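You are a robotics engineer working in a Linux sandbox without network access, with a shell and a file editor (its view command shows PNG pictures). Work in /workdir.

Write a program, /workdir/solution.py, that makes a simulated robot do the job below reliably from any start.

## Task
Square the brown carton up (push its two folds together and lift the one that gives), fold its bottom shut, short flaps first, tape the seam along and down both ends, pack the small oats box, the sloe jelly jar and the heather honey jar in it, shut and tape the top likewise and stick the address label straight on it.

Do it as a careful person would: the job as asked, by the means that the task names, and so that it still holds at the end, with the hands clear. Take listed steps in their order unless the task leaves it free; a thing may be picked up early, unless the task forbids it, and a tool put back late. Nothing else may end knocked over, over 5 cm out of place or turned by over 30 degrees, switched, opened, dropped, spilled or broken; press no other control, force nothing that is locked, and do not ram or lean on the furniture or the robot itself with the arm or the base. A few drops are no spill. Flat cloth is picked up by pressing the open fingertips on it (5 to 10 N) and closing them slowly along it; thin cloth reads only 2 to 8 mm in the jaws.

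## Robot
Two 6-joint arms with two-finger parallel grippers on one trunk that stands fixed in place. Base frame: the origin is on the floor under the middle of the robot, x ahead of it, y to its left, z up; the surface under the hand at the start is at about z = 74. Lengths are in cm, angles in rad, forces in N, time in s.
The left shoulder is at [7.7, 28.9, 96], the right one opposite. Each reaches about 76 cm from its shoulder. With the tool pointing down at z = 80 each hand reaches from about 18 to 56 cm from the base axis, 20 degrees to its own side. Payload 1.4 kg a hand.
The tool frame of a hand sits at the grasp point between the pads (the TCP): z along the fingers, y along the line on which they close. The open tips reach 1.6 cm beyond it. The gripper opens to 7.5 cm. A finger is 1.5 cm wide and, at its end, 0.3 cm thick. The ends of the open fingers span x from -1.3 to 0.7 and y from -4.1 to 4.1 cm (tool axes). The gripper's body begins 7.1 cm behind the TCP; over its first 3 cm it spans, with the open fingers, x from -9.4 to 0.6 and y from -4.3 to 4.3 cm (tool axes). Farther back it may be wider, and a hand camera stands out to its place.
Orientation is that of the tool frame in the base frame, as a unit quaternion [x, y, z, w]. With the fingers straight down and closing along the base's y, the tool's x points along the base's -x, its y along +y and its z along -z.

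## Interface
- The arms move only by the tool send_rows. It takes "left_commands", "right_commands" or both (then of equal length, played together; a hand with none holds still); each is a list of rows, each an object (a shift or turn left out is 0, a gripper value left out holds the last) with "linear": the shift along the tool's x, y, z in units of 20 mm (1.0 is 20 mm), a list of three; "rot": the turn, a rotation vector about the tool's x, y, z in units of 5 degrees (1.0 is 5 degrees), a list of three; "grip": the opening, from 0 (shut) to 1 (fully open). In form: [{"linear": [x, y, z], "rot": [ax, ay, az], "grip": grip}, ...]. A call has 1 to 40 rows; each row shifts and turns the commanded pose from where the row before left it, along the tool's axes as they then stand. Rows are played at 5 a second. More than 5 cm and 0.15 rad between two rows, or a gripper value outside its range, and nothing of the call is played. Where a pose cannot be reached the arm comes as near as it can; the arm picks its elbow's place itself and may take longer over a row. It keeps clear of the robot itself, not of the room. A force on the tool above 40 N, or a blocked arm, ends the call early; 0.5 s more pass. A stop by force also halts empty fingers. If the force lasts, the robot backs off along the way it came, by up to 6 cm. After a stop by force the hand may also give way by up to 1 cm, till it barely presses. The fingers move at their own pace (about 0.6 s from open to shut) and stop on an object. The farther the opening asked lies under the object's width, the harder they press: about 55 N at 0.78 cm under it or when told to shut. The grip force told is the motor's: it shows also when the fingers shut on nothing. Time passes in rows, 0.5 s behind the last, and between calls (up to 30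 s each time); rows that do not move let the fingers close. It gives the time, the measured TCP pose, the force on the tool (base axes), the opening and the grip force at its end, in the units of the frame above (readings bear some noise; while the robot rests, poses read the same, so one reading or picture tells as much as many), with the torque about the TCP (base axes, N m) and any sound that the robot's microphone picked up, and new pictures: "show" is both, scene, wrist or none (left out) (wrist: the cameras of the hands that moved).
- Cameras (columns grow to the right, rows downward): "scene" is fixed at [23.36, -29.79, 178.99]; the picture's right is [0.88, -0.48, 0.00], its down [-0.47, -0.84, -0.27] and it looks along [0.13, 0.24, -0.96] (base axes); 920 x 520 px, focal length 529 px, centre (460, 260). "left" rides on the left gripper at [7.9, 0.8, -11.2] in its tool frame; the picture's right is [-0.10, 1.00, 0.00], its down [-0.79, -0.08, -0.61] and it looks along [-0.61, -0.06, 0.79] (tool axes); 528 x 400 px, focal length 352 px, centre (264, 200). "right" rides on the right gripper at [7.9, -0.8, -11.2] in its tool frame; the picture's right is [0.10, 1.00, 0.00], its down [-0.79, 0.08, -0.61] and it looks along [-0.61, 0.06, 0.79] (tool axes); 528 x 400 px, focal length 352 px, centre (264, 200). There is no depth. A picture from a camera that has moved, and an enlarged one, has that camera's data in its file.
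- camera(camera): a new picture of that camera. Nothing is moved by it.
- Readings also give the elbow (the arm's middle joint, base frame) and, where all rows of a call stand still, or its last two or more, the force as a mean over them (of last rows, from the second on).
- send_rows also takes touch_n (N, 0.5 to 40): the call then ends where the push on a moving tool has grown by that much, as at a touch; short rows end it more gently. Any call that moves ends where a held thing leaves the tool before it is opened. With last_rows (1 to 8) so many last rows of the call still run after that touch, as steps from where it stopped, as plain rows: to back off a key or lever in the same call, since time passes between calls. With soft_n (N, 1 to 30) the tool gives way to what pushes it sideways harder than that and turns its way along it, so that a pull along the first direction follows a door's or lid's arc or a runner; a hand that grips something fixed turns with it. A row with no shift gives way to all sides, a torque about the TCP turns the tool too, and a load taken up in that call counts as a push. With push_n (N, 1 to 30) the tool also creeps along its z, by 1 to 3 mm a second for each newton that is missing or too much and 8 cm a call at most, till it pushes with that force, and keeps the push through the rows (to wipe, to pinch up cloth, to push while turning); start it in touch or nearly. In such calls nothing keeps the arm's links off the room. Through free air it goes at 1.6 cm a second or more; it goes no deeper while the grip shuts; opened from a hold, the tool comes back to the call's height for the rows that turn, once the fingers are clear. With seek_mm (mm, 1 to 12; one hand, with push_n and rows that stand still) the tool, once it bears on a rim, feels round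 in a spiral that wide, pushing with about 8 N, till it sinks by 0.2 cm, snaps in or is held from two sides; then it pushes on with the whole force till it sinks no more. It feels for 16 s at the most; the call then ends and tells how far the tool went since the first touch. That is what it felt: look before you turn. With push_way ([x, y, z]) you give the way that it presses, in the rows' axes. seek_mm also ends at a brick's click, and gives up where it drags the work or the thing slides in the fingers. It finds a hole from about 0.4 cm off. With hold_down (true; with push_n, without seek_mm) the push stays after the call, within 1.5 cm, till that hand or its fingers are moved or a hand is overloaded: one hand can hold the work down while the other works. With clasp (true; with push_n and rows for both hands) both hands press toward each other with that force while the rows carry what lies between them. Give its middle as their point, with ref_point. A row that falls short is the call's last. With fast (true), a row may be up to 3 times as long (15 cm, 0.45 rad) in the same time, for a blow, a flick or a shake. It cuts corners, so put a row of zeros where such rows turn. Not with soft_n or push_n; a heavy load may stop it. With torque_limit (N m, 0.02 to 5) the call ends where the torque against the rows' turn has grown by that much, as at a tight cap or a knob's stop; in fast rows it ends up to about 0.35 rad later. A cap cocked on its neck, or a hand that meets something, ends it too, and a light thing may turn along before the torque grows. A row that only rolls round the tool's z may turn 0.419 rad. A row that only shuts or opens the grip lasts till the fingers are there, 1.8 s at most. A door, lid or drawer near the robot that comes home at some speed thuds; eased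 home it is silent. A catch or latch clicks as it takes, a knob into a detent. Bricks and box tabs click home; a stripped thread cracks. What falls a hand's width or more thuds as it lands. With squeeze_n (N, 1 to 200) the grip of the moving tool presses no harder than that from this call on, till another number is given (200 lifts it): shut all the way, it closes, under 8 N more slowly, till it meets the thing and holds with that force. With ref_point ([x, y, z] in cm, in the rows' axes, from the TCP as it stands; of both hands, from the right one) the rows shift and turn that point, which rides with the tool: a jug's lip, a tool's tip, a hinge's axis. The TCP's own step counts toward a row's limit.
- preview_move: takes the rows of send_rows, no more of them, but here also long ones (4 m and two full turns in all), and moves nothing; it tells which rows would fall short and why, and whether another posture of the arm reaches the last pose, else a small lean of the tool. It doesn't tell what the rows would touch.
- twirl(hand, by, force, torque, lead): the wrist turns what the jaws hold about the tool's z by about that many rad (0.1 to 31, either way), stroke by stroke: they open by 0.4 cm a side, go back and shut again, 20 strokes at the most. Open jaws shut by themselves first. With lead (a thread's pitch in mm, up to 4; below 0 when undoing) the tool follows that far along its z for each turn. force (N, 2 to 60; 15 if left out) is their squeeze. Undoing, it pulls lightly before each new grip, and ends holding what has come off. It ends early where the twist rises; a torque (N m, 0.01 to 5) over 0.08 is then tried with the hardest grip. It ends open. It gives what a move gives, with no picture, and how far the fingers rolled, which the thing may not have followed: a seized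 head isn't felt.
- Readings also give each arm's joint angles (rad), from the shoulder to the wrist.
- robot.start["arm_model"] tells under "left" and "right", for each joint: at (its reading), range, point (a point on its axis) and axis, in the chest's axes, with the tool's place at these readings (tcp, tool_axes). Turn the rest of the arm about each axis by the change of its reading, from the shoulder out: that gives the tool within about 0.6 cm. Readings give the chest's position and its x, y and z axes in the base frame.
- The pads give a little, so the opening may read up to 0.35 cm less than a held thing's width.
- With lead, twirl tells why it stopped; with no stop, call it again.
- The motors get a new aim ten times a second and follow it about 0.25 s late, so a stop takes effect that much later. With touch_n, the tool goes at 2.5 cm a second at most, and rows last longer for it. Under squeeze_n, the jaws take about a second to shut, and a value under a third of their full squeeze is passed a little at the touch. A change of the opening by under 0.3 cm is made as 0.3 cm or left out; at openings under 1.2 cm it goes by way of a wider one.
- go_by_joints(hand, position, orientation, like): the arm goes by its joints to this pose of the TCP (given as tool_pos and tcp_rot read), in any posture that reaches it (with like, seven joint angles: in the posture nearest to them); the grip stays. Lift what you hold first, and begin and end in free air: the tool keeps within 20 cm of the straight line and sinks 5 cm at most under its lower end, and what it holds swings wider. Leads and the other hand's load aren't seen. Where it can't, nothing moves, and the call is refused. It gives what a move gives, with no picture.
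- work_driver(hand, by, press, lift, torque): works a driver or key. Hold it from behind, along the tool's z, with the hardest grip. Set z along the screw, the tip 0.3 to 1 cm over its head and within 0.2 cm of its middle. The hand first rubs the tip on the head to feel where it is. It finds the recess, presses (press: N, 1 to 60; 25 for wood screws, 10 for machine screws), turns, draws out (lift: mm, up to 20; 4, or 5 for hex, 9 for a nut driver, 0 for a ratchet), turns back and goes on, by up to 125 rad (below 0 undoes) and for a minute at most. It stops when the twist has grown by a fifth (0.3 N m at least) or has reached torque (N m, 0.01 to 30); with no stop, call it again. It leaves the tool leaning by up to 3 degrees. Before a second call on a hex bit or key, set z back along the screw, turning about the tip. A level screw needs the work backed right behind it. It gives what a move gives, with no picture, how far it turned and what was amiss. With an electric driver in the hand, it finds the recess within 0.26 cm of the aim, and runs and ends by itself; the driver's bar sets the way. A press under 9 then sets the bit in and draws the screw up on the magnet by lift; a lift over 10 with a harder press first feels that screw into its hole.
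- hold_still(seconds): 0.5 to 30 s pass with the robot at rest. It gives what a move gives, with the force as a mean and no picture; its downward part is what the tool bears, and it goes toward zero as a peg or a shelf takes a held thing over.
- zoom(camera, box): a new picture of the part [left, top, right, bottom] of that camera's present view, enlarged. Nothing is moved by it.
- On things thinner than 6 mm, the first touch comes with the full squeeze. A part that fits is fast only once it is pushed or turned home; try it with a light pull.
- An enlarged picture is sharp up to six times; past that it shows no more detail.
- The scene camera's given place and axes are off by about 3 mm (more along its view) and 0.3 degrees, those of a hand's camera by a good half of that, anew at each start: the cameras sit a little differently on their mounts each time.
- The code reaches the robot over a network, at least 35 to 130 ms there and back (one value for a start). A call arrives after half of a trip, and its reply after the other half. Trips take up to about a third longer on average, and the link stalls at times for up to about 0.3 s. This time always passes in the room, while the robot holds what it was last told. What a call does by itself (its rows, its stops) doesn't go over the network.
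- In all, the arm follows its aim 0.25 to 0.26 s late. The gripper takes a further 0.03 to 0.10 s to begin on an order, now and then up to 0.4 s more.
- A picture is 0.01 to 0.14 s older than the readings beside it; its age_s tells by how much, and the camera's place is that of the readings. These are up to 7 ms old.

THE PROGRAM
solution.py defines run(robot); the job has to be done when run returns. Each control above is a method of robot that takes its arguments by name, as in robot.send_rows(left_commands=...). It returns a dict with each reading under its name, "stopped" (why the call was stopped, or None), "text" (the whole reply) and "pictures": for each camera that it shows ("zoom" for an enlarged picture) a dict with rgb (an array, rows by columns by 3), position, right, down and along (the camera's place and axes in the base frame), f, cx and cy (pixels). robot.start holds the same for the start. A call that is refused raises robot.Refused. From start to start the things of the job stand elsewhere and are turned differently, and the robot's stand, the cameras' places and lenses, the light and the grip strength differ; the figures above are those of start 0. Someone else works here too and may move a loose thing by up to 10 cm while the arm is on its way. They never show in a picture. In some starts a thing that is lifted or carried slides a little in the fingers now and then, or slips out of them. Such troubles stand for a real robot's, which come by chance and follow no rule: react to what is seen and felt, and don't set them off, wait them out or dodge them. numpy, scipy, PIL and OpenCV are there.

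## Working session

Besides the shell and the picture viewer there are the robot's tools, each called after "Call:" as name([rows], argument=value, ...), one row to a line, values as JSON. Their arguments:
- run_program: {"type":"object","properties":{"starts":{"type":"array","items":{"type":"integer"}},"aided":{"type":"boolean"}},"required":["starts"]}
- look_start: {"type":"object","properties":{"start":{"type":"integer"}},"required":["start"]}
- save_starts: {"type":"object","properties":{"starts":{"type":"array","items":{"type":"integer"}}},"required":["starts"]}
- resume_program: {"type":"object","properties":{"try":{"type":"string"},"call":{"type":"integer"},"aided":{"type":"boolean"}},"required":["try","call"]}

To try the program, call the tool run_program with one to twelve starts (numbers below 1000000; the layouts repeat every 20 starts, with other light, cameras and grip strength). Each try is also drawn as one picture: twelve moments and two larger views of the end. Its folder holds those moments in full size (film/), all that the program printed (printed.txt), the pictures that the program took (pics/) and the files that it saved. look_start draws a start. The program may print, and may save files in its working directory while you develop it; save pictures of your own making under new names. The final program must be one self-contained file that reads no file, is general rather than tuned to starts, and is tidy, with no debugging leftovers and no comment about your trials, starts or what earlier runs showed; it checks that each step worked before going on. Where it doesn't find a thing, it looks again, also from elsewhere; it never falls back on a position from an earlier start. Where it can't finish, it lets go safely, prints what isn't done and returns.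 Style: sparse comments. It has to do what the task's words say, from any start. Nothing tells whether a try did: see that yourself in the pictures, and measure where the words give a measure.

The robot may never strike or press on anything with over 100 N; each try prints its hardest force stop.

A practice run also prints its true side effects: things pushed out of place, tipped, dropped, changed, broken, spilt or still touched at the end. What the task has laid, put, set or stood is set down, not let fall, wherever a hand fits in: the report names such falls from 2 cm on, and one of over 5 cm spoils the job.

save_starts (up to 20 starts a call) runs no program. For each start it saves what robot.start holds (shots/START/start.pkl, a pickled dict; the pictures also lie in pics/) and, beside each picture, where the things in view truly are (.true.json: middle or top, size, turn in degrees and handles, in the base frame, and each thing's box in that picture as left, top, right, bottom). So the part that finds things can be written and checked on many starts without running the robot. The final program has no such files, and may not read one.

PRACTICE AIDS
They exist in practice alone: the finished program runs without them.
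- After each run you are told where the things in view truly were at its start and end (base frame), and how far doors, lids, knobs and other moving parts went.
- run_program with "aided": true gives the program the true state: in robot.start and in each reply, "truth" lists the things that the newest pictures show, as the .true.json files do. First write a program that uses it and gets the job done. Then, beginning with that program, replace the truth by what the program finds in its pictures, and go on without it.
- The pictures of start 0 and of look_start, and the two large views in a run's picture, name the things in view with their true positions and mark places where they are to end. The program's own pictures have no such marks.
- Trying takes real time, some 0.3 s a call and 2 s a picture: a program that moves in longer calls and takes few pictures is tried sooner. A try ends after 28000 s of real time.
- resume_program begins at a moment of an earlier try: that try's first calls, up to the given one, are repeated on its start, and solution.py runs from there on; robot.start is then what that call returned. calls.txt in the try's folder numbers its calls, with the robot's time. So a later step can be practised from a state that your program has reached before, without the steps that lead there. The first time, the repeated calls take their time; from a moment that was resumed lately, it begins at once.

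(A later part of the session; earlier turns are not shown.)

```bash
cd /workdir/dev; cat s_open.py s_flaps.py dbg.py e15.py
```

```text
# ---------------------------------------------------------------- squaring the carton up

def pick(hand, variants, blocks, enough=2.0, **how):
    """Of (cost, poses, ...) variants, the one with the best of room and cost, after its room."""
    best = -99.0, -99.0, variants[0]
    for variant in sorted(variants, key=lambda v: v[0]):
        room = enough
        for T in variant[1]:
            if room - variant[0] <= best[0]:
                break
            room = min(room, margin(hand, T, blocks, **how))
        if room - variant[0] > best[0]:
            best = room - variant[0], room, variant
    return best[1:]


def folds(flat):
    e, n = level(flat.a)
    front = flat.wall("front")[0] * [1, 1, 0] + TABLE * Z
    return front - LONG * e, front + (LONG + 2 * SHORT) * e, e, n


def swung(P, e, angle):
    """The right hand's pose once the fold that it pushes at P has swung up to this angle."""
    rise = lambda a: 2 * SHORT * (e * math.cos(rad(a)) + Z * math.sin(rad(a)))
    return tip(apply(P, TIP) + rise(angle) - rise(2), turn(np.cross(Z, e), rad(min(angle / 2, 30))) @ P[:3, :3])


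def opening_hands(flat, blocks, lean=0.05):
    A, C, e, n = folds(flat)
    lefts, rights = [], []
    for k in (0, 0.35, -0.35):
        for s in (-1, 1):
            R = axes(-Z + 0.93 * e + k * n, x=s * n)
            at = [tip(A - d * e + 0.3 * Z, R) for d in (1.3, 3.5)]
            lefts.append((abs(k), at + [backed(at[0], 0, 6), tip(A + 7 * e + 4.5 * Z, turn(n, -0.3) @ R)]))
    for k in (0.1, 0.35, -0.15):
        for s in (-1, 1):
            P = tip(C + 3.2 * e + 0.3 * Z, axes(-Z + lean * e + k * n, x=s * n))
            rights.append((abs(k - 0.1), [P, swung(P, e, 55), pose(-4 * e) @ swung(P, e, 108), tip(C - 9 * e + 4 * Z, turn(n, 0.5) @ P[:3, :3])]))
    return pick("left", lefts, blocks), pick("right", rights, blocks)


def raising(carton, goal, tilt, roll, slant):
    """Poses and openings of the right hand as it takes the upper bottom flap and stands the carton up."""
    a, n = level(carton.a)
    edge = carton.wall("back")[0] + (HINGE["back"] + FLAP) * carton.u + BOARD / 2 * Z + 1 * a
    length, high = 2 * (HINGE["back"] + FLAP), edge[2] - TABLE
    start = edge + length * n - high * Z
    end = start if goal is None else goal.wall("front")[0] * [1, 1, 0] + TABLE * Z + (start - carton.wall("front")[0]) @ a * goal.a
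    spin = 0 if goal is None else wrap(azimuth(goal.a) - azimuth(a))

    def grasp(s, up, pitch, opening, deep=4.0, off=0.0, lift=0.0):
        a, n = level(turn(Z, s * spin) @ carton.a)
        up, pitch = rad(up), rad(pitch)
        at = start + s * (end - start) + (high * math.sin(up) - length * math.cos(up)) * n + (length * math.sin(up) + high * math.cos(up) + lift) * Z
        z, over = n * math.cos(pitch) - Z * math.sin(pitch), n * math.sin(pitch) + Z * math.cos(pitch)
        return tip(at + deep * z + (opening / 2 - off) * over, axes(z - math.tan(rad(slant)) * a, y=roll * over))
    openings = [min(OPENING, 4 * math.tan(rad(tilt * k)) + 0.9) for k in (1, 0.75, 0.5, 0.25, 0)]
    reach = [grasp(0, 0, tilt, OPENING, deep, 2.3) for deep in (-2.5, 1)]
    scoop = [grasp(0, tilt * k / 4, tilt, w) for k, w in enumerate(openings)]
    lift = [grasp(0.5, 62, 62, 0, lift=0.7), grasp(1, 76, 74, 0, lift=0.7), grasp(1, 90, 82, 0)]
    return reach, scoop, openings, lift, grasp(1, 90, 66, 0, -2.5, lift=1)


def raising_hand(carton, goal, blocks):
    variants = []
    for tilt in (45, 55):
        for roll in (1, -1):
            for slant in (0, 20, -20):
                plan = raising(carton, goal, tilt, roll, slant)
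                variants.append(((tilt - 45) / 30 + abs(slant) / 60, plan[0] + plan[1][::4] + plan[3], plan))
    return pick("right", variants, blocks, opening=6.0)


class Opener(Mover):
    def flat_spot(self, flat, blocks):
        """Where the flat carton leaves the hands room to open it and stand it up."""
        here = folds(flat)[0] + LONG * flat.a
        spots = [(0.0, flat)]
        for x in np.arange(30, 58, 2.5):
            for y in np.arange(-30, 1, 2.5):
                for yaw in np.radians(np.arange(-108, -53, 9)):
                    cost = 0.4 + math.hypot(x - here[0], y - here[1]) / 40 + abs(wrap(yaw - azimuth(flat.a)))
                    spots.append((cost, lying((x, y), yaw, rad(2))))
        best = -99.0, flat
        for cost, spot in sorted(spots, key=lambda s: s[0]):
            room, need = 2.0, best[0] + cost
            if room <= need:
                break
            A, C, e, n = folds(spot)
            sheet = vec(*[(*(A + s * e + t * n + Z), 0.2) for s in np.linspace(0, 37, 9) for t in (-12.6, 0, 12.6)])
            room = min(room, clearance(sheet, blocks) + 0.5, sheet[:, 0].min() - self.edge + 5)
            if room > need:
                room = min(room, *(r for r, _ in opening_hands(spot, blocks)))
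            if room > need:
                room = min(room, raising_hand(lying(A + 9 * e, azimuth(e), rad(42)), standing((40, -16), rad(-80), 12.6, rad(55)), blocks)[0] + 0.5)
            if room > need:
                best = room - cost, spot, room
        return best[1:]

    def drag(self, goal):
        (A, _, e, _), (A2, _, e2, _) = folds(self.carton), folds(goal)
        spin = wrap(azimuth(e2) - azimuth(e))

        def at(hand, s, along, lean, up):
            way, n = level(turn(Z, s * spin) @ e)
            middle = A + 18 * e + s * (A2 + 18 * e2 - A - 18 * e)
            return ease(hand, tip(middle + along * way + up * Z, axes(-Z + lean * way + 0.1 * n, x=-n)))
        paths = {}
        for h, along, lean in (("left", -11, 0.35), ("right", 11, -0.1)):
            variants = [(abs(d) / 10, [at(h, s, along + d * SIDE[h], lean, 1) for s in np.linspace(0, 1, 5)]) for d in (0, 3, -3)]
            paths[h] = pick(h, variants, self.around())[1][1]
        self.travel(**{h: backed(p[0], 0, 4) for h, p in paths.items()}, grips={"left": 0, "right": 0})
        self.move(**{h: [backed(p[0], 0, 1), pushing(h, p[0], -6 * Z)] for h, p in paths.items()}, speed=8)
        pull = {h: 2.5 * (p[-1] - p[0])[:3, 3] / max(2, gap(p[0], p[-1])[0]) for h, p in paths.items()}
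        self.move(**{h: [pushing(h, T, pull[h] - 6 * Z) for T in p] for h, p in paths.items()}, speed=7)
        self.move(**{h: [pushing(h, self.at(h), -2 * Z), ease(h, backed(self.at(h), 0, 5))] for h in SIDE}, speed=8)

    def push_open(self, lean):
        A, C, e, n = folds(self.carton)
        (_, (_, left)), (_, (_, right)) = opening_hands(self.carton, self.around(), lean)
        L, R = left[0], right[0]
        self.travel(left=backed(L, 0, 5), right=backed(R, 0, 5), grips={"left": 0, "right": 0})
        self.move(left=[backed(L, 0, 0.8), pushing("left", L, -7 * Z)], right=[backed(R, 0, 0.8), pushing("right", R, -5 * Z)], speed=8)
        L, top = self.at("left"), apply(self.at("right"), TIP)[2]
        R = tip(C + 3.2 * e + (top - TABLE + 0.25) * Z, R[:3, :3])
        self.go("right", backed(R, 0, 0.2), speed=4)
        self.settle("right", R, within=0.15)
        self.shift("right", -5 * e, speed=4)
        self.move(left=pushing("left", L, 8 * e - 7 * Z), right=pushing("right", self.at("right"), -8 * e), speed=6)
        R = self.at("right")

        def press(steps, speed):
            line = lambda a: unit(2 * LONG * e + 2 * SHORT * (e * math.cos(rad(a)) + Z * math.sin(rad(a))))
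            return self.move(left=[pushing("left", L, F * e - 7 * Z) for a, F in steps], speed=speed,
                             right=[pushing("right", swung(R, e, a), -F * line(a)) for a, F in steps])
        press([(9, 12), (9, 28)], 6)
        show(self, 'pressed'); print(apply(self.at('right'),TIP)-apply(R,TIP))
        press([(14, 14), (25, 9), (45, 5), (68, 4), (90, 3), (108, 3)], 8)
        self.look()
        P = self.at("right")
        self.move(left=[backed(L, 1, 1.5), backed(L, 5, 4)], right=[ease("right", pose(d * e + up * Z) @ P) for d, up in ((7, 1.5), (18, 1))], speed=10)

    def stand_up(self, goal):
        room, (_, _, (reach, scoop, openings, lift, away)) = raising_hand(self.carton, goal, self.around()); print('stand room', room)
        self.travel(right=reach[0], grips={"right": OPENING})
        self.go("right", [reach[1], scoop[0]], speed=8)
        path = [blend(A, B, s) for A, B in zip(scoop, scoop[1:]) for s in (0.25, 0.5, 0.75, 1)]
        self.play({"right": path}, {"right": np.interp(np.arange(1, 17) / 4, range(5), openings)})
        self.jaws("right", 0, squeeze_n=25); show(self,'pinch',('right',)); self.look()
        self.go("right", lift[:2], speed=10); self.look()
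        c = self.carton
        foot = c.wall("front")[0] - (HINGE["front"] + FLAP) * c.u
        rest = -math.atan2(c.u @ np.cross(Z, c.a), c.u[2])
        P = self.at("right")
        arc = [pose(foot * [1, 1, 0] + TABLE * Z) @ pose(R=turn(level(c.a)[0], -s * rest)) @ pose(-foot) @ P for s in (0.5, 1)]
        arc = [ease("right", tip(apply(A, TIP), blend(P, lift[2], s)[:3, :3])) for A, s in zip(arc, (0.5, 1))]
        self.go("right", arc, speed=5); show(self,'down',('right',)); self.look()


# ---------------------------------------------------------------- folding an end shut

def tool_ways(tilts=(0, 15, 30, 42)):
    for tilt in tilts:
        for lean in np.radians(np.arange(0, 360, 40 if tilt else 360)):
            for roll in np.radians(np.arange(0, 360, 30)):
                yield turn(np.cross(heading(lean), Z), rad(tilt)) @ turn(Z, roll) @ DOWN


WAYS = list(tool_ways())


def touching(p, R, push):
    """Tool pose whose shut fingertips just meet a surface at p, pushing along `push`."""
    k = R.T @ unit(push)
    return tip(p, R, vec(-0.3 + 0.9 * np.clip(3 * k[0], -1, 1), 0.3 * np.clip(3 * k[1], -1, 1), 1.6))


def on_flap(carton, name, along, r, angle, off=0.0):
    """A place on the flap's outer face and the way to push there."""
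    middle, way, inward, _ = carton.wall(name)
    f = rad(angle)
    push = inward * math.cos(f) - carton.u * math.sin(f)
    return middle + HINGE[name] * carton.u + along * way + r * (carton.u * math.cos(f) + inward * math.sin(f)) - (BOARD + off) * push, push


def pinching(carton, name, along, tilt, roll, deep=3.4):
    middle, way, inward, _ = carton.wall(name)
    p = middle + (HINGE[name] + FLAP - deep) * carton.u + along * way - BOARD / 2 * inward
    return tip(p, axes(-carton.u + math.tan(rad(tilt)) * way, x=roll * way))


def shearing_hands(now, spot, blocks):
    upright = standing(now.o, azimuth(now.a), 12.6, now.angle)
    states = [upright.but(blend(upright.T, spot.T, s), a) for s, a in ((0, now.angle), (0.5, rad(65)), (1, rad(90)), (1, rad(120)), (1, rad(148)))]
    rooms, holds = [], {}
    for h, name, places in (("left", "front", (-7.5, -6, -4.5)), ("right", "right", (0, -2, 2))):
        variants = []
        for tilt, roll, along in itertools.product((12, 24, 36, 44), (1, -1), places):
            way = [pinching(c, name, along, tilt, roll) for c in states]
            cramped = max(0, 1.0 + 0.1 - margin(h, way[0], upright.blocks(name + " flap", name), 4.5))
            if holds:
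                cramped += max(0, 2 - apart(balls("left", holds["left"][-1]), balls(h, way[-1])))
            variants.append((abs(tilt - 24) / 60 + abs(along - places[0]) / 10 + cramped, way))
        room, (cost, holds[h]) = pick(h, variants, blocks)
        rooms.append(room - cost)
    return rooms + [min(apart(balls("left", A), balls("right", B)) for A, B in zip(*holds.values()))], holds


class Folder(Opener):
    def finger_way(self, hand, steps, wanted, other=None, like=None, keen=0.15):
        """The hand's best orientation for fingertip steps (place, push, carton, panel pushed)."""
        fixed = self.around()
        scenes = [(fixed + c.blocks(name), [block(*c.panels()[name])]) for _, _, c, name in steps]
        best = -99.0, None, None
        for cost, R in sorted(((np.linalg.norm(R[:, 2] - unit(wanted)) + keen * gap(pose(R=R), self.aim[hand] if like is None else like)[1], R) for R in WAYS), key=lambda w: w[0]):
            room = 1.8
            for (p, push, _, _), (blocks, worked) in zip(steps, scenes):
                if room - cost <= best[0]:
                    break
                room = min(room, margin(hand, touching(p, R, push), blocks, worked=worked, other=other))
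            if room - cost > best[0]:
                best = room - cost, room, R
        print('   finger', hand, round(best[1],1), np.round(best[2][:,2],2), np.round(best[2][:,0],1))
        return best[2]

    def shear(self, spot):
        """Both hands work the creases past square, so that the carton stays square."""
        room, holds = shearing_hands(self.carton, spot, self.around()); print('   shear', room)
        self.travel(**{h: ease(h, backed(way[0], 4.5)) for h, way in holds.items()}, grips={"left": 4.5, "right": 4.5})
        self.move(**{h: way[0] for h, way in holds.items()}, speed=8)
        self.move(**{h: way[0] for h, way in holds.items()}, rest=2, grips={"left": 0, "right": 0}, squeeze_n=25); show(self,'pinch'); self.look()
        up = lambda T: backed(T, 0, 0.8)
        self.move(**{h: [up(T) for T in way] for h, way in holds.items()}, speed=10); show(self,'sheared'); self.look()
        self.move(**{h: [up(way[3]), up(way[2]), way[2]] for h, way in holds.items()}, speed=10); show(self,'square'); self.look(spot)

    def let_go(self, hand, opening=3.0):
        self.jaws(hand, opening)
        self.go(hand, ease(hand, backed(self.aim[hand], 4.5)), speed=10)

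    def fold(self, hand, name, along, press):
        """Folds one flap while the other hand holds the carton, pressing it down with this force."""
        carton, holder, short = self.carton, OTHER[hand], name in SIDE
        start, inward, held = deg(carton.flaps[name]), carton.wall(name)[2], self.at(holder)
        arc = [(0, 5.3), (18, 5.5), (36, 5.9), (62, 5.5), (91, 5.0)] + ([(125, 5.0), (152, 5.0)] if short else [])
        arc = [(start, 5.3)] + [(a, r) for a, r in arc if a > start + 5]
        at = lambda a, r, off=0.0: (*on_flap(carton, name, along, r, a, off), carton.but(**{name: rad(a)}), name + " flap")
        steps, other = [at(*arc[0], 2.2)] + [at(*p) for p in arc], self.cloud(holder, held)
        early = 1 + sum(a < 95 - 20 * short for a, _ in arc)
        first = last = self.finger_way(hand, steps[:early + 1], -Z + 0.45 * inward, other)
        if short:
            last = self.finger_way(hand, steps[early:], -Z + 0.1 * inward, other, pose(R=first), 1.0)
        shares = np.interp(range(len(steps)), (early - 2, early + 1), (0, 1))
        way = [touching(p, blend(pose(R=first), pose(R=last), s)[:3, :3], push) for (p, push, _, _), s in zip(steps, shares)]
        self.travel(**{hand: way[0]}, grips={hand: 0})
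        extra, drift = np.zeros(3), np.zeros(3)
        for (a, r), (_, push, _, _), T in zip(arc[1:], steps[2:], way[2:]):
            force, T = (20 if short else 28) / r * push + extra, pose(drift) @ T
            self.move(**{hand: pushing(hand, T, force), holder: pushing(holder, held, -0.7 * force * [1, 1, 0] - press * Z)}, speed=8)
            moved = inward * ((apply(self.at(holder), TIP) - apply(held, TIP)) @ inward)
            extra = np.clip(0.6 * extra + 1.2 * (apply(T, TIP) + moved - drift - apply(self.at(hand), TIP)), -3, 3)
            drift = moved
            print(int(a), f"{np.round((self.at(hand)-T)[:3,3],1)} {-self.force(hand)@push:.1f} d{moved@inward:.1f}", end=''); self.look()
        back = [pose(drift) @ T for T in way[-2:-4:-1]] if short else [pushing(hand, pose(drift) @ way[-1], -7 * Z)]
        self.move(**{hand: back, holder: pushing(holder, held, -press * Z)}, speed=10)
        self.carton = self.carton.but(**{name: math.pi / 2})

    def pin(self, hand, name, along, r, force=7):
        """Holds the carton down by a fingertip on a folded flap."""
        shut = self.carton.but(**{name: math.pi / 2})
        step = (*on_flap(shut, name, along, r, 90), shut, name + " flap")
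        R = self.finger_way(hand, [step], -Z + 0.6 * SIDE[hand] * shut.a, self.cloud(OTHER[hand]))
        T = touching(step[0], R, -Z)
        self.go(hand, [backed(self.aim[hand], 0, 1.5), backed(T, 0, 2), T], speed=12)
        self.go(hand, pushing(hand, T, -force * Z), speed=6); show(self, 'pin', (hand,))

    def pinch(self, hand, name, along):
        carton, other = self.carton, self.cloud(OTHER[hand])
        variants = [(abs(tilt - 25 * SIDE[hand]) / 60 + abs(d) / 6, [pinching(carton, name, along + d, tilt, roll)])
                    for tilt in (-44, -33, -22, -10, 10, 22, 33, 44) for roll in (1, -1) for d in (0, -2, 2)]
        room, (_, (T,)) = pick(hand, variants, self.around() + carton.blocks(name, name + " flap"), opening=4.5, other=other); print('   pinch', round(room,1))
        self.travel(**{hand: ease(hand, backed(T, 4.5))}, grips={hand: 4.5})
        self.go(hand, T, speed=8)
        self.jaws(hand, 0, squeeze_n=25)


import pickle, os
np.set_printoptions(precision=2, suppress=True, linewidth=160, legacy='1.25')
QUIET = False
def show(rig, tag, hands=('left','right')):
    if QUIET: return
    s = f"[{rig.last['time']:.1f}] {tag}"
    for h in hands:
        T, C = rig.at(h), rig.aim[h]
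        s += f" | {h[0]} {np.round(T[:3,3],1)} e{np.round(T[:3,3]-C[:3,3],1)} r{deg(gap(T,C)[1]):.1f} F{np.round(rig.force(h)).astype(int)} w{rig.width(h):.2f}"
    if rig.last['stopped']: s += ' STOP ' + rig.last['stopped'][:110]
    t = rig.last['text']
    for line in t.split('\n'):
        if not (line.startswith(('time','left_','right_','chest','left joints','right joints','stopped'))): s += ' // ' + line[:200]
    print(s)
_scene = {}
def snap(rig, c, span=50):
    if 'p' not in _scene:
        _scene['p'] = rig.robot.start.get('pictures',{}).get('scene') or rig.picture('scene')
    p = _scene['p']
    u, v = project(p, c); k = p['f'] / ((np.asarray(c)-p['position'])@p['along']) * span / 2
    kx = k*920/520
    u = np.clip(u, min(kx,460), 920-min(kx,460)); v = np.clip(v, min(k,260), 520-min(k,260))
    return rig.picture('scene', [max(0,u-kx), max(0,v-k), min(920,u+kx), min(520,v+k)])
def truth(rig, name, fresh=None):
    src = fresh if fresh is not None else rig.last
    for t in src.get('truth') or []:
        if t['name'] == name: return t
def carton_state(rig, tag=''):
    if QUIET: return
    T = rig.robot.zoom(camera='scene', box=[0,0,920,520]).get('truth') if False else rig._truth
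    s = tag
    for t in T:
        n = t['name']
        if n == 'brown carton': s += f" front{t['centre']} yaw{t['yaw']} tilt{t['tilt']}"
        elif n.startswith('brown carton') and 'now' in t: s += ' ' + ''.join(w[0] if w not in('bottom','top','back') else {'bottom':'B','top':'T','back':'k'}[w] for w in n.split()[2:]) + f"={t['now']:.1f}"
        elif n == 'red tape gun': s += f" gun{t['centre']} yaw{t['yaw']} tilt{t['tilt']}"
    print('   truth:', s)
LOG = []
def _pic(self, camera, box=None):
    r = self.robot.camera(camera=camera) if box is None else self.robot.zoom(camera=camera, box=[int(round(b)) for b in box])
    self._truth = r.get('truth') or []
    LOG.append({'cam':camera,'truth':self._truth,'left':self.at('left'),'right':self.at('right'),'aim':dict(self.aim),'last':{k:v for k,v in self.last.items() if k!='pictures'}})
    if not QUIET: pickle.dump(LOG, open('log.pkl','wb'))
    return r['pictures'][camera if box is None else 'zoom']
Rig.picture = _pic
def view_pose(hand, target, dirs, dists=(24,28,20,32), row=90):
    """best reachable tool pose whose camera sees target at the given row, looking along one of dirs"""
    p, Rm = mount(hand)
    best = None
    for d in dirs:
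        d = unit(d)
        for dist in dists:
            for roll in np.arange(0, 360, 15):
                x0 = np.cross(d, Z) if abs(d[2]) < 0.99 else Y
                Rc = axes(d, x=turn(d, rad(roll)) @ x0) @ turn(X, -math.atan((200-row)/352))
                R = Rc @ Rm.T
                T = pose(np.asarray(target) - d*dist - R @ p, R)
                q, room = solve(hand, T)
                low = min(apply(T, vec(a,b,c))[2] for a,b,c in [(0,4,2),(0,-4,2),(-9.4,4.5,-7),(-9.4,-4.5,-7),(9,0,-11)])
                sc = min(room,0.3) - 0.02*abs(q[5]) - 0.002*abs(dist-dists[0]) - max(0, 78-low)
                if best is None or sc > best[0]: best = (sc, T)
    if best[0] < -0.04: print('  ! view pose poor', best[0])
    return best[1]
def best_roll(hand, p, z, y):
    c = [tip(p, axes(z, y=s*np.asarray(y))) for s in (1, -1)]
    return max(c, key=lambda T: min(solve(hand, T)[1], 0.3) - 0.01*abs(solve(hand, T)[0][5]))[:3,:3]

def choose(hand, points, z, y=None, x=None, cone=25, at=TIP):
    """orientation near the wanted one that keeps room at all points"""
    best = None
    for R0 in ([axes(z, y=s*np.asarray(y)) for s in (1,-1)] if y is not None else [axes(z, x=x)]):
        for a in np.linspace(-cone, cone, 7):
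            for b in np.linspace(-cone, cone, 7):
                for c in (-cone, 0, cone):
                    rv = np.radians([a,b,c]); R = R0 @ Rotation.from_rotvec(rv).as_matrix()
                    sc = min(0.2, min(solve(hand, tip(p, R, at))[1] for p in points))*5 - np.linalg.norm(rv)
                    if best is None or sc > best[0]: best = (sc, R)
    return best[1]

KP = vec(80,80,80,10,10,10)
def jac(hand, T, at):
    q = solve(hand, T)[0]; p = apply(chain(hand,q)[0], at)
    return q, np.column_stack([(apply(chain(hand, q+1e-4*d)[0], at)-p)/1e-4 for d in np.eye(6)])
def loaded(hand, T, F, at=TIP):
    """aim that puts the tool at T while it pushes with F"""
    q, J = jac(hand, T, at)
    return chain(hand, q + J.T@np.asarray(F,float)/100/KP)[0]
def flat_frame(robot):
    t = [t for t in robot.start['truth'] if t['name']=='brown carton back wall'][0]
    yaw = [t for t in robot.start['truth'] if t['name']=='brown carton inside'][0]['yaw']
    e = vec(math.cos(rad(yaw)), math.sin(rad(yaw)), 0); n = np.cross(Z, e)
    return vec(*t['centre'][:2], 74) - 15*e, e, n
def peek(rig, tag=''):
    rig.picture('scene'); carton_state(rig, tag)

RESUME = None
class Counting:
    def __init__(s, robot, n=0):
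        s.r, s.n, s.start, s.Refused = robot, n, robot.start, robot.Refused
    def __getattr__(s, name):
        f = getattr(s.r, name)
        def g(**k):
            out = f(**k); s.n += 1
            return out
        return g
def begin(robot):
    rig = Job(Counting(robot, RESUME['n'] if RESUME else 0))
    if RESUME:
        rig.aim = RESUME['aim']; rig.last = RESUME['last']; _scene.update(RESUME['scene']); rig.__dict__.update(thaw(RESUME.get('mem',{})))
    return rig, (RESUME['state'] if RESUME else None)
def ck(rig, name, state=None):
    if QUIET: return
    sc = {'p': {k:v for k,v in _scene['p'].items() if k!='rgb'}} if 'p' in _scene else {}
    pickle.dump({'n':rig.robot.n,'aim':rig.aim,'last':{k:v for k,v in rig.last.items() if k!='pictures'},'state':state,'scene':sc,'name':name,'mem':freeze({k:v for k,v in rig.__dict__.items() if k not in ('robot','last','aim','_truth')})}, open(f'ck_{name}.pkl','wb'))
    print(f'-- ck {name} call {rig.robot.n}')
def thing(rig, name):
    for t in (getattr(rig,'_truth',None) or []) + (rig.robot.start.get('truth') or []):
        if t['name'] == name: return t
def others(rig, skip=('brown carton','small oats','sloe','heather','label feeder')):
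    if QUIET: return
    for t in rig._truth:
        if not t['name'].startswith(skip): print('     ', {k:v for k,v in t.items() if k not in ('box',)})
def gun_true(g, guess):
    def res(x):
        R=Rotation.from_rotvec(x).as_matrix()@guess[:3,:3]
        h=np.array(g['handles'][0]); c=np.array(g['centre'])
        half=np.abs(R[2])@vec(30.7,12.5,5.8)/2
        return np.r_[(R@vec(9.4,1.65,0)-(c-h))/0.1, wrap(math.atan2(R[1,0],R[0,0])-rad(g['yaw']))*57/0.4*math.hypot(R[0,0],R[1,0]), (deg(math.acos(np.clip(R[2,2],-1,1)))-g['tilt'])/0.4, (2*half-(g['foot_top_z'][1]-g['foot_top_z'][0]))/0.1]
    s=least_squares(res,np.zeros(3)+1e-3)
    return pose(g['handles'][0],Rotation.from_rotvec(s.x).as_matrix()@guess[:3,:3])
def burdened(hand, T, loads):
    """aim that puts the tool at T under outside forces [(point in tool axes, force)]"""
    q = solve(hand, T)[0]; tau = np.zeros(6)
    for at, F in loads:
        tau += jac(hand, T, at)[1].T @ np.asarray(F,float)/100
    return chain(hand, q - tau/KP)[0]

def carton_true(rig):
    """frame (a: left to right, b: front to back, c) and wall angle from the truth of the newest picture"""
    T = {t['name'][13:]:t for t in rig._truth if t['name'].startswith('brown carton')}
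    th = [t['now'] if k != 'back wall' else 180-t['now'] for k,t in T.items() if k.endswith('wall')]
    def parts(x):
        a, b, c = Rotation.from_rotvec(x[3:6]).as_matrix().T; c = -c
        s = a*math.cos(x[6]) + b*math.sin(x[6]); m = a*math.sin(x[6]) - b*math.cos(x[6])
        W = {'front':(-7.5*s,-b,5.08),'back':(7.5*s,b,5.08),'left':(-11*a,-m,4.62),'right':(11*a,m,4.62)}
        out = []
        for k,t in T.items():
            w = k.split()
            if k == '': out.append(x[:3]+W['front'][0]+0.175*W['front'][1]-t['centre'])
            elif k.endswith('wall'): out.append(x[:3]+W[w[0]][0]+0.175*W[w[0]][1]-t['centre'])
            elif k.endswith('flap'):
                up = c if w[1]=='top' else -c; o,nrm,h = W[w[0]]; f = rad(t['now'])
                out.append(x[:3]+o+h*up+3.8*(up*math.cos(f)-nrm*math.sin(f))+0.175*(nrm*math.cos(f)+up*math.sin(f))-t['centre'])
        return np.r_[np.concatenate(out), [10*(x[6]-rad(v)) for v in th]]
    best = min((least_squares(parts, np.r_[40,-20,82,r,1.3]) for r in Rotation.random(6,random_state=1).as_rotvec()), key=lambda s:s.cost)
    a, b, c = Rotation.from_rotvec(best.x[3:6]).as_matrix().T
    flaps = {k.split()[0][0].replace('b','k')+k.split()[1][0].upper():t['now'] for k,t in T.items() if k.endswith('flap')}
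    print(f"   o{np.round(best.x[:3],1)} yaw{deg(math.atan2(a[1],a[0])):.0f} c{np.round(-c,2)} th{deg(best.x[6]):.1f}", ' '.join(f'{k}={v:.0f}' for k,v in sorted(flaps.items(), key=lambda kv:kv[0][::-1]) if abs(v)>3.5))
    return best.x[:3], a, b, -c, best.x[6], flaps
def spy(rig, fake=None):
    rig.picture('scene')
    return fake if QUIET else carton_true(rig)

_play = Rig.play
def _play2(self, paths, grips=None, **o):
    stop = _play(self, paths, grips, **o)
    if stop and not QUIET:
        extra = [l[:220] for l in self.last['text'].split('\n') if not l.startswith(('time','left','right','chest'))]
        print('   ! stop at', self.last['time'], str(stop)[:200], extra if not self.last['stopped'] else '')
    return stop
Rig.play = _play2

def freeze(x):
    if isinstance(x, Carton): return ('CARTON', x.T, x.angle, x.flaps, x.lower)
    if isinstance(x, dict): return {k:freeze(v) for k,v in x.items() if k!='rgb'}
    return x
def thaw(x):
    if isinstance(x, tuple) and len(x)==5 and isinstance(x[0],str) and x[0]=='CARTON': return Carton(*x[1:])
    if isinstance(x, dict): return {k:thaw(v) for k,v in x.items()}
    return x
def true_things(rig):
    for t in (rig.robot.start.get('truth') or []) + (getattr(rig,'_truth',None) or []):
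        n = t['name']
        if n in ('small oats box','label feeder') or n.endswith('jar'):
            rig.things[n] = [block(pose(t['centre'], turn(Z,rad(t['yaw']))), t['size'], 2.4 if n.endswith('jar') else 0)]
        elif n == 'address label': rig.things[n] = [block(pose(t['centre'], turn(Z,rad(t['yaw']))), t['size'])]
        elif n == 'carton leaflet':
            rig.things[n] = [block(pose(t['centre'], turn(Z,rad(t['yaw'])))@pose((0,-3.8,0),turn(X,rad(-20))), (42,2,28.2))]
        elif n == 'red tape gun' and t['tilt'] < 3 and t['centre'][2] < 77.5:
            G = pose(t['handles'][0], turn(Z,rad(t['yaw']))); rig.gun = G
            rig.things['gun'] = [block(G,(12,3.2,2.4)), block(G@pose((12.4,2.6,0)),(10.7,10.7,5.8),2.5), block(G@pose((20,-2,0)),(9,6,5.8))]
def true_carton(rig, guess, end='B'):
    rig.picture('scene')
    if QUIET: return guess
    o,a,b,c,th,fl = carton_true(rig); true_things(rig)
    names = dict(f='front',k='back',l='left',r='right')
    if end == 'B':
        T = pose(o, np.column_stack([a,b,-c]))
        return Carton(T, th, {n:rad(fl.get(k+'B',deg(guess.flaps[n]))) for k,n in names.items()}, {n:rad(fl.get(k+'T',deg(guess.lower[n]))) for k,n in names.items()})
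    T = pose(o, np.column_stack([a,-b,c])); names.update(f='back',k='front')
    return Carton(T, math.pi-th, {n:rad(fl.get(k+'T',deg(guess.flaps[n]))) for k,n in names.items()}, {n:rad(fl.get(k+'B',deg(guess.lower[n]))) for k,n in names.items()})

class Job(Folder):
    end = 'B'
    def look(self, guess=None):
        self.carton = true_carton(self, guess or self.carton, self.end)
        return self.carton
def run(robot):
    rig, st = begin(robot); at = RESUME['name'] if RESUME else 'start'
    if QUIET and True: rig.look = lambda g=None: setattr(rig,'carton',g or rig.carton)
    if at == 'lying':
        goal = standing((40,-16),rad(-80),12.6,rad(45))
        rig.stand_up(goal); rig.let_go('right',5); rig.look(goal); ck(rig,'stand'); at = 'stand'
    if at == 'stand':
        rig.shear(standing((38,-12),rad(-75),12.6)); ck(rig,'square'); at = 'square'
    if at == 'square':
        rig.let_go('left'); rig.look()
        rig.fold('left','left',0,4); rig.pin('left','left',0,1.0); rig.let_go('right'); rig.look()
        rig.fold('right','right',0,7); rig.look(); ck(rig,'short'); at = 'short'
        if min(rig.carton.flaps['left'],rig.carton.flaps['right'])<1.2: return
    if at == 'short':
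        rig.move(**{h:[backed(rig.at(h),2,1),ease(h,pose(-4*SIDE[h]*rig.carton.a)@backed(rig.at(h),4,2))] for h in SIDE}); rig.look()
        rig.pinch('left','front',-3); rig.fold('right','back',3,4); rig.let_go('left'); rig.look()
        rig.fold('left','front',-3,7); snap(rig,rig.carton.o+5*Z,45); ck(rig,'long')
        rig.move(**{h:ease(h,backed(rig.at(h),4,4)) for h in SIDE}); rig.look(); ck(rig,'creased')
```

```bash
cd /workdir; ls runs | tail -3; ls runs/039_start7 runs/039_start7/pics runs/039_start7/film; cat runs/039_start7/printed.txt | cut -c1-220; cat runs/039_start7/calls.txt | tail -40 | cut -c1-200; cat dev/m.sh dev/crop.py dev/mont.py
```

```text
037_start7
038_start7
039_start7
runs/039_start7:
calls.txt
ck_short.pkl
ck_square.pkl
film
film.png
log.pkl
pics
printed.txt
solution.py

runs/039_start7/film:
00_49s.png
01_65s.png
02_78s.png
03_84s.png
04_90s.png
05_94s.png
06_99s.png
07_106s.png
08_113s.png
09_115s.png
10_119s.png
11_121s.png

runs/039_start7/pics:
048_scene.json
048_scene.png
053_scene.json
053_scene.png
056_scene.json
056_scene.png
058_scene.json
058_scene.png
061_scene.json
061_scene.png
064_scene.json
064_scene.png
066_scene.json
066_scene.png
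068_scene.json
068_scene.png
070_scene.json
070_scene.png
072_scene.json
072_scene.png
074_scene.json
074_scene.png
081_scene.json
081_scene.png
084_scene.json
084_scene.png
086_scene.json
086_scene.png
088_scene.json
088_scene.png
090_scene.json
090_scene.png
092_scene.json
092_scene.png
094_scene.json
094_scene.png
096_scene.json
096_scene.png
   shear [0.9490901888900352, 1.8, 2.1423565811354006]
[78.1] pinch | l [39.1 -4.2 97.3] e[ 0.1 -0.   0.3] r0.4 F[-1  1  1] w0.29 | r [ 45.8 -25.1  96.8] e[-0.  -0.3  0.3] r0.6 F[-1  0  1] w0.29
   o[ 45.8 -14.3  86.7] yaw-83 c[ 0. -0. -1.] th45.2 
[83.5] sheared | l [ 33.8 -13.7  98.1] e[-0.4  0.1  0.3] r1.4 F[-4  3 -2] w0.31 | r [ 41.5 -24.   97.6] e[ 0.8 -0.3  0.3] r3.6 F[0 1 0] w0.39
   o[ 38.6 -12.7  87. ] yaw-71 c[ 0.   -0.02 -1.  ] th135.0 
[86.6] square | l [29.6 -9.1 97.7] e[ 0.5 -0.5  0.8] r1.5 F[ 2 -4  6] w0.31 | r [ 40.2 -23.8  96.8] e[ 0.3 -0.7  0.3] r1.3 F[ 3 -2  3] w0.31
   o[ 38.3 -12.9  86.7] yaw-74 c[ 0.01 -0.01 -1.  ] th88.3 
-- ck square call 44
   o[ 38.2 -12.9  86.7] yaw-74 c[ 0. -0. -1.] th88.0 
   finger left 1.8 [ 0.09 -0.49 -0.87] [ 0.   0.9 -0.5]
   finger left 1.6 [ 0.2  -0.17 -0.97] [-0.5  0.8 -0.2]
18 [ 0.1 -0.3  0. ] 4.0 d-0.2   o[ 35.  -14.1  86.6] yaw-56 c[ 0.  0. -1.] th70.5 lB=6
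36 [-0.4  0.3  0.1] 5.1 d0.1   o[ 34.6 -14.7  86.6] yaw-53 c[-0. -0. -1.] th65.8 lB=8
62 [-0.6  0.8  0.8] 8.8 d1.0   o[ 34.9 -15.9  86.6] yaw-54 c[-0.  0. -1.] th63.4 fB=-4 lB=15 rB=4
91 [-0.8  2.   1.2] 7.5 d1.6   o[ 35.  -16.6  86.6] yaw-54 c[-0. -0. -1.] th63.1 fB=-12 kB=-7 lB=28 rB=6
125 [-0.6  1.9  3.7] 8.9 d1.8   o[ 35.1 -16.7  86.6] yaw-54 c[ 0. -0. -1.] th64.5 fB=-14 kB=-6 lB=34 rB=6
152 [0.2 0.6 4.5] 8.4 d1.8   o[ 35.1 -16.7  86.6] yaw-54 c[-0. -0. -1.] th64.5 fB=-17 kB=-8 lB=38 rB=6
   finger left 1.5 [ 0.38 -0.32 -0.87] [-0.4  0.8 -0.5]
[105.2] pin | l [28.2 -7.4 92.3] e[ 1.  -0.6  1.9] r3.6 F[1 1 5] w0.00
   o[ 32.4 -17.8  86.6] yaw-36 c[-0. -0. -1.] th49.3 fB=-11 lB=18
   finger right 1.6 [ 0.09  0.49 -0.87] [-0.9  0.5  0.2]
   finger right -0.5 [ 0.04  0.25 -0.97] [-0.9  0.5  0.1]
18 [ 0.1  0.  -0.2] 3.1 d-0.3   o[ 32.9 -17.3  86.6] yaw-30 c[ 0. -0. -1.] th46.8 fB=-12 lB=20 rB=5
36 [ 0.3 -0.2 -0.3] 4.0 d-0.2   o[ 33.6 -16.5  86.6] yaw-21 c[-0.  0. -1.] th46.0 fB=-12 lB=19 rB=4
62 [ 0.6 -0.5 -0.3] 2.6 d-0.1   o[ 33.9 -15.3  86.6] yaw-13 c[-0. -0. -1.] th41.7 fB=-14 lB=20 rB=4
91 [ 0.5 -0.9 -0.5] 2.0 d0.2   o[ 33.9 -14.6  86.6] yaw-9 c[-0. -0. -1.] th39.0 fB=-15 lB=20
125 [ 0.5 -0.9  0.4] 1.2 d0.4   o[ 33.9 -14.5  86.6] yaw-8 c[ 0. -0. -1.] th38.1 fB=-15 lB=20 rB=4
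152 [-0.3 -0.4  0. ] 0.9 d0.6   o[ 33.9 -14.5  86.6] yaw-8 c[ 0. -0. -1.] th38.5 fB=-14 lB=19
   o[ 34.3 -13.7  86.6] yaw-1 c[-0. -0. -1.] th36.6 fB=-14 lB=18
-- ck short call 81
42 83.7 s camera
43 86.6 s send_rows
44 86.7 s camera
45 88.0 s send_rows
46 89.3 s send_rows
47 89.5 s camera
48 91.4 s send_rows
49 92.9 s send_rows
50 93.0 s camera
51 94.0 s send_rows
52 94.1 s camera
53 95.5 s send_rows
54 95.7 s camera
55 97.1 s send_rows
56 97.3 s camera
57 98.5 s send_rows
58 98.7 s camera
59 99.8 s send_rows
60 100.0 s camera
61 101.8 s send_rows
62 103.8 s send_rows
63 105.2 s send_rows
64 106.5 s send_rows
65 107.7 s send_rows
66 107.9 s camera
67 111.1 s send_rows
68 112.5 s send_rows
69 112.7 s camera
70 113.6 s send_rows
71 113.7 s camera
72 114.9 s send_rows
73 115.0 s camera
74 116.2 s send_rows
75 116.4 s camera
76 117.5 s send_rows
77 117.7 s camera
78 118.8 s send_rows
79 118.9 s camera
80 120.5 s send_rows
81 120.6 s camera
#!/bin/bash
# m.sh cols width [glob-pattern [slice]] : montage of the latest run's pictures
R=${RUN:-$(ls -d /workdir/runs/* | sort -V | tail -1)}
cd $R/pics
F=$(ls ${3:-*.png} | grep -v '^000_' | sort -V | sed -n "${4:-1,\$}p")
python3 /workdir/dev/mont.py z $1 $2 $F
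# crop.py x y z span cols idx... : crops of the latest run's scene pictures round a point
exec(open('/workdir/dev/tools.py').read())
R=os.environ.get('RUN') and glob.glob('/workdir/runs/%03d_*'%int(os.environ['RUN']))[0] or latest()
c=np.array(sys.argv[1:4],float); span=float(sys.argv[4]); cols=int(sys.argv[5])
fs=sorted([f for f in glob.glob(R+'/pics/*.png') if f.endswith(('scene.png','zoom.png'))])
idx=[int(i) for i in sys.argv[6:]] or range(len(fs))
ims=[]; W=min(500,1500//cols)
for i in idx:
    p=load(fs[i]); u,v=project(p,c); k=p['f']/((c-p['position'])@p['along'])*span/2
    im=cv2.warpAffine(p['rgb'],np.array([[W/2/k,0,W/2-u*W/2/k],[0,W/2/k,W/2-v*W/2/k]]),(W,W),flags=cv2.INTER_CUBIC)
    cv2.putText(im,f'{i} '+os.path.basename(fs[i])[:-4],(3,14),0,0.5,(255,255,0)); ims.append(im)
while len(ims)%cols: ims.append(0*ims[0])
save(np.vstack([np.hstack(ims[i:i+cols]) for i in range(0,len(ims),cols)])); print(len(fs),[os.path.basename(f)[:3] for f in fs])
import sys, glob, os
from PIL import Image, ImageDraw
# mont.py out cols width files...
out, cols, w = sys.argv[1], int(sys.argv[2]), int(sys.argv[3])
fs = sys.argv[4:]
ims = [Image.open(f).convert('RGB') for f in fs]
h = max(int(i.height * w / i.width) for i in ims if i.width/i.height>1.5) if any(i.width/i.height>1.5 for i in ims) else max(int(i.height * w / i.width) for i in ims)
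M = Image.new('RGB', (cols * w, h * ((len(ims) + cols - 1) // cols)))
for k, (i, f) in enumerate(zip(ims, fs)):
    s = min(w / i.width, h / i.height)
    i = i.resize((int(i.width * s), int(i.height * s)), Image.LANCZOS)
    d = ImageDraw.Draw(i); d.rectangle([0,0,7*len(os.path.basename(f)),12],fill=(0,0,0)); d.text((2, 0), os.path.basename(f)[:-4], fill=(255, 255, 0))
    M.paste(i, ((k % cols) * w, (k // cols) * h))
M.save(f'/workdir/pics/{out}.jpg', quality=88)
print(M.size)
```

```bash
cd /workdir/dev; python3 crop.py 37 -13 94 48 3 0 1 2
```

```text
19 ['048', '053', '056', '058', '061', '064', '066', '068', '070', '072', '074', '081', '084', '086', '088', '090', '092', '094', '096']
```

View /workdir/pics/z.jpg

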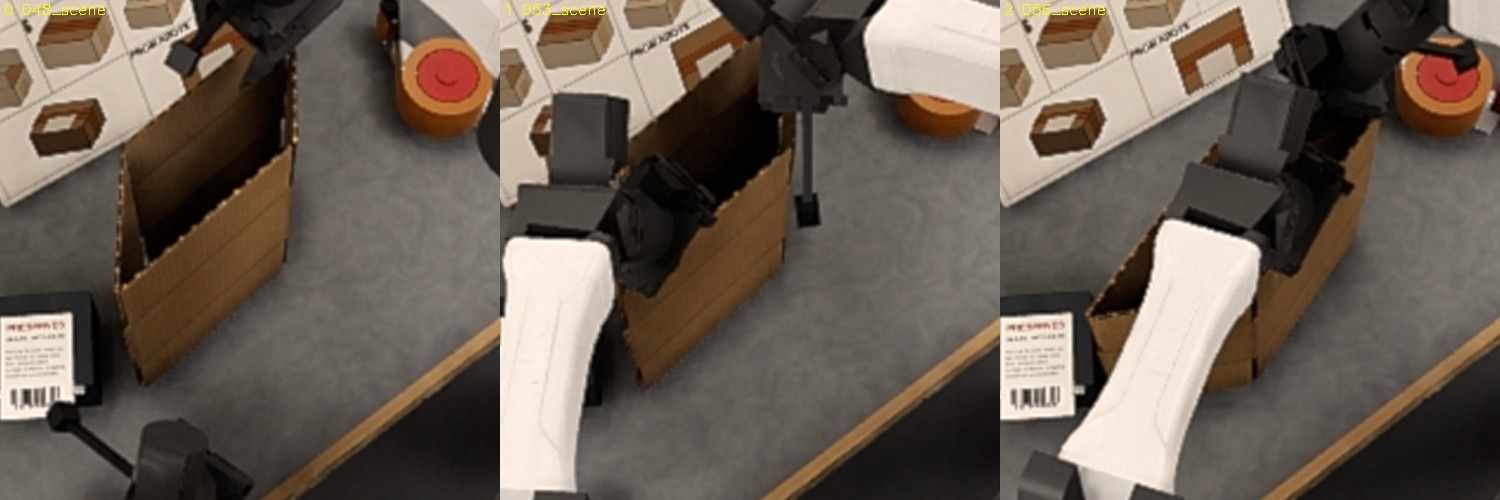

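```bash
cd /workdir/dev; python3 crop.py 37 -13 94 48 3 3 4 5
```

```text
19 ['048', '053', '056', '058', '061', '064', '066', '068', '070', '072', '074', '081', '084', '086', '088', '090', '092', '094', '096']
```

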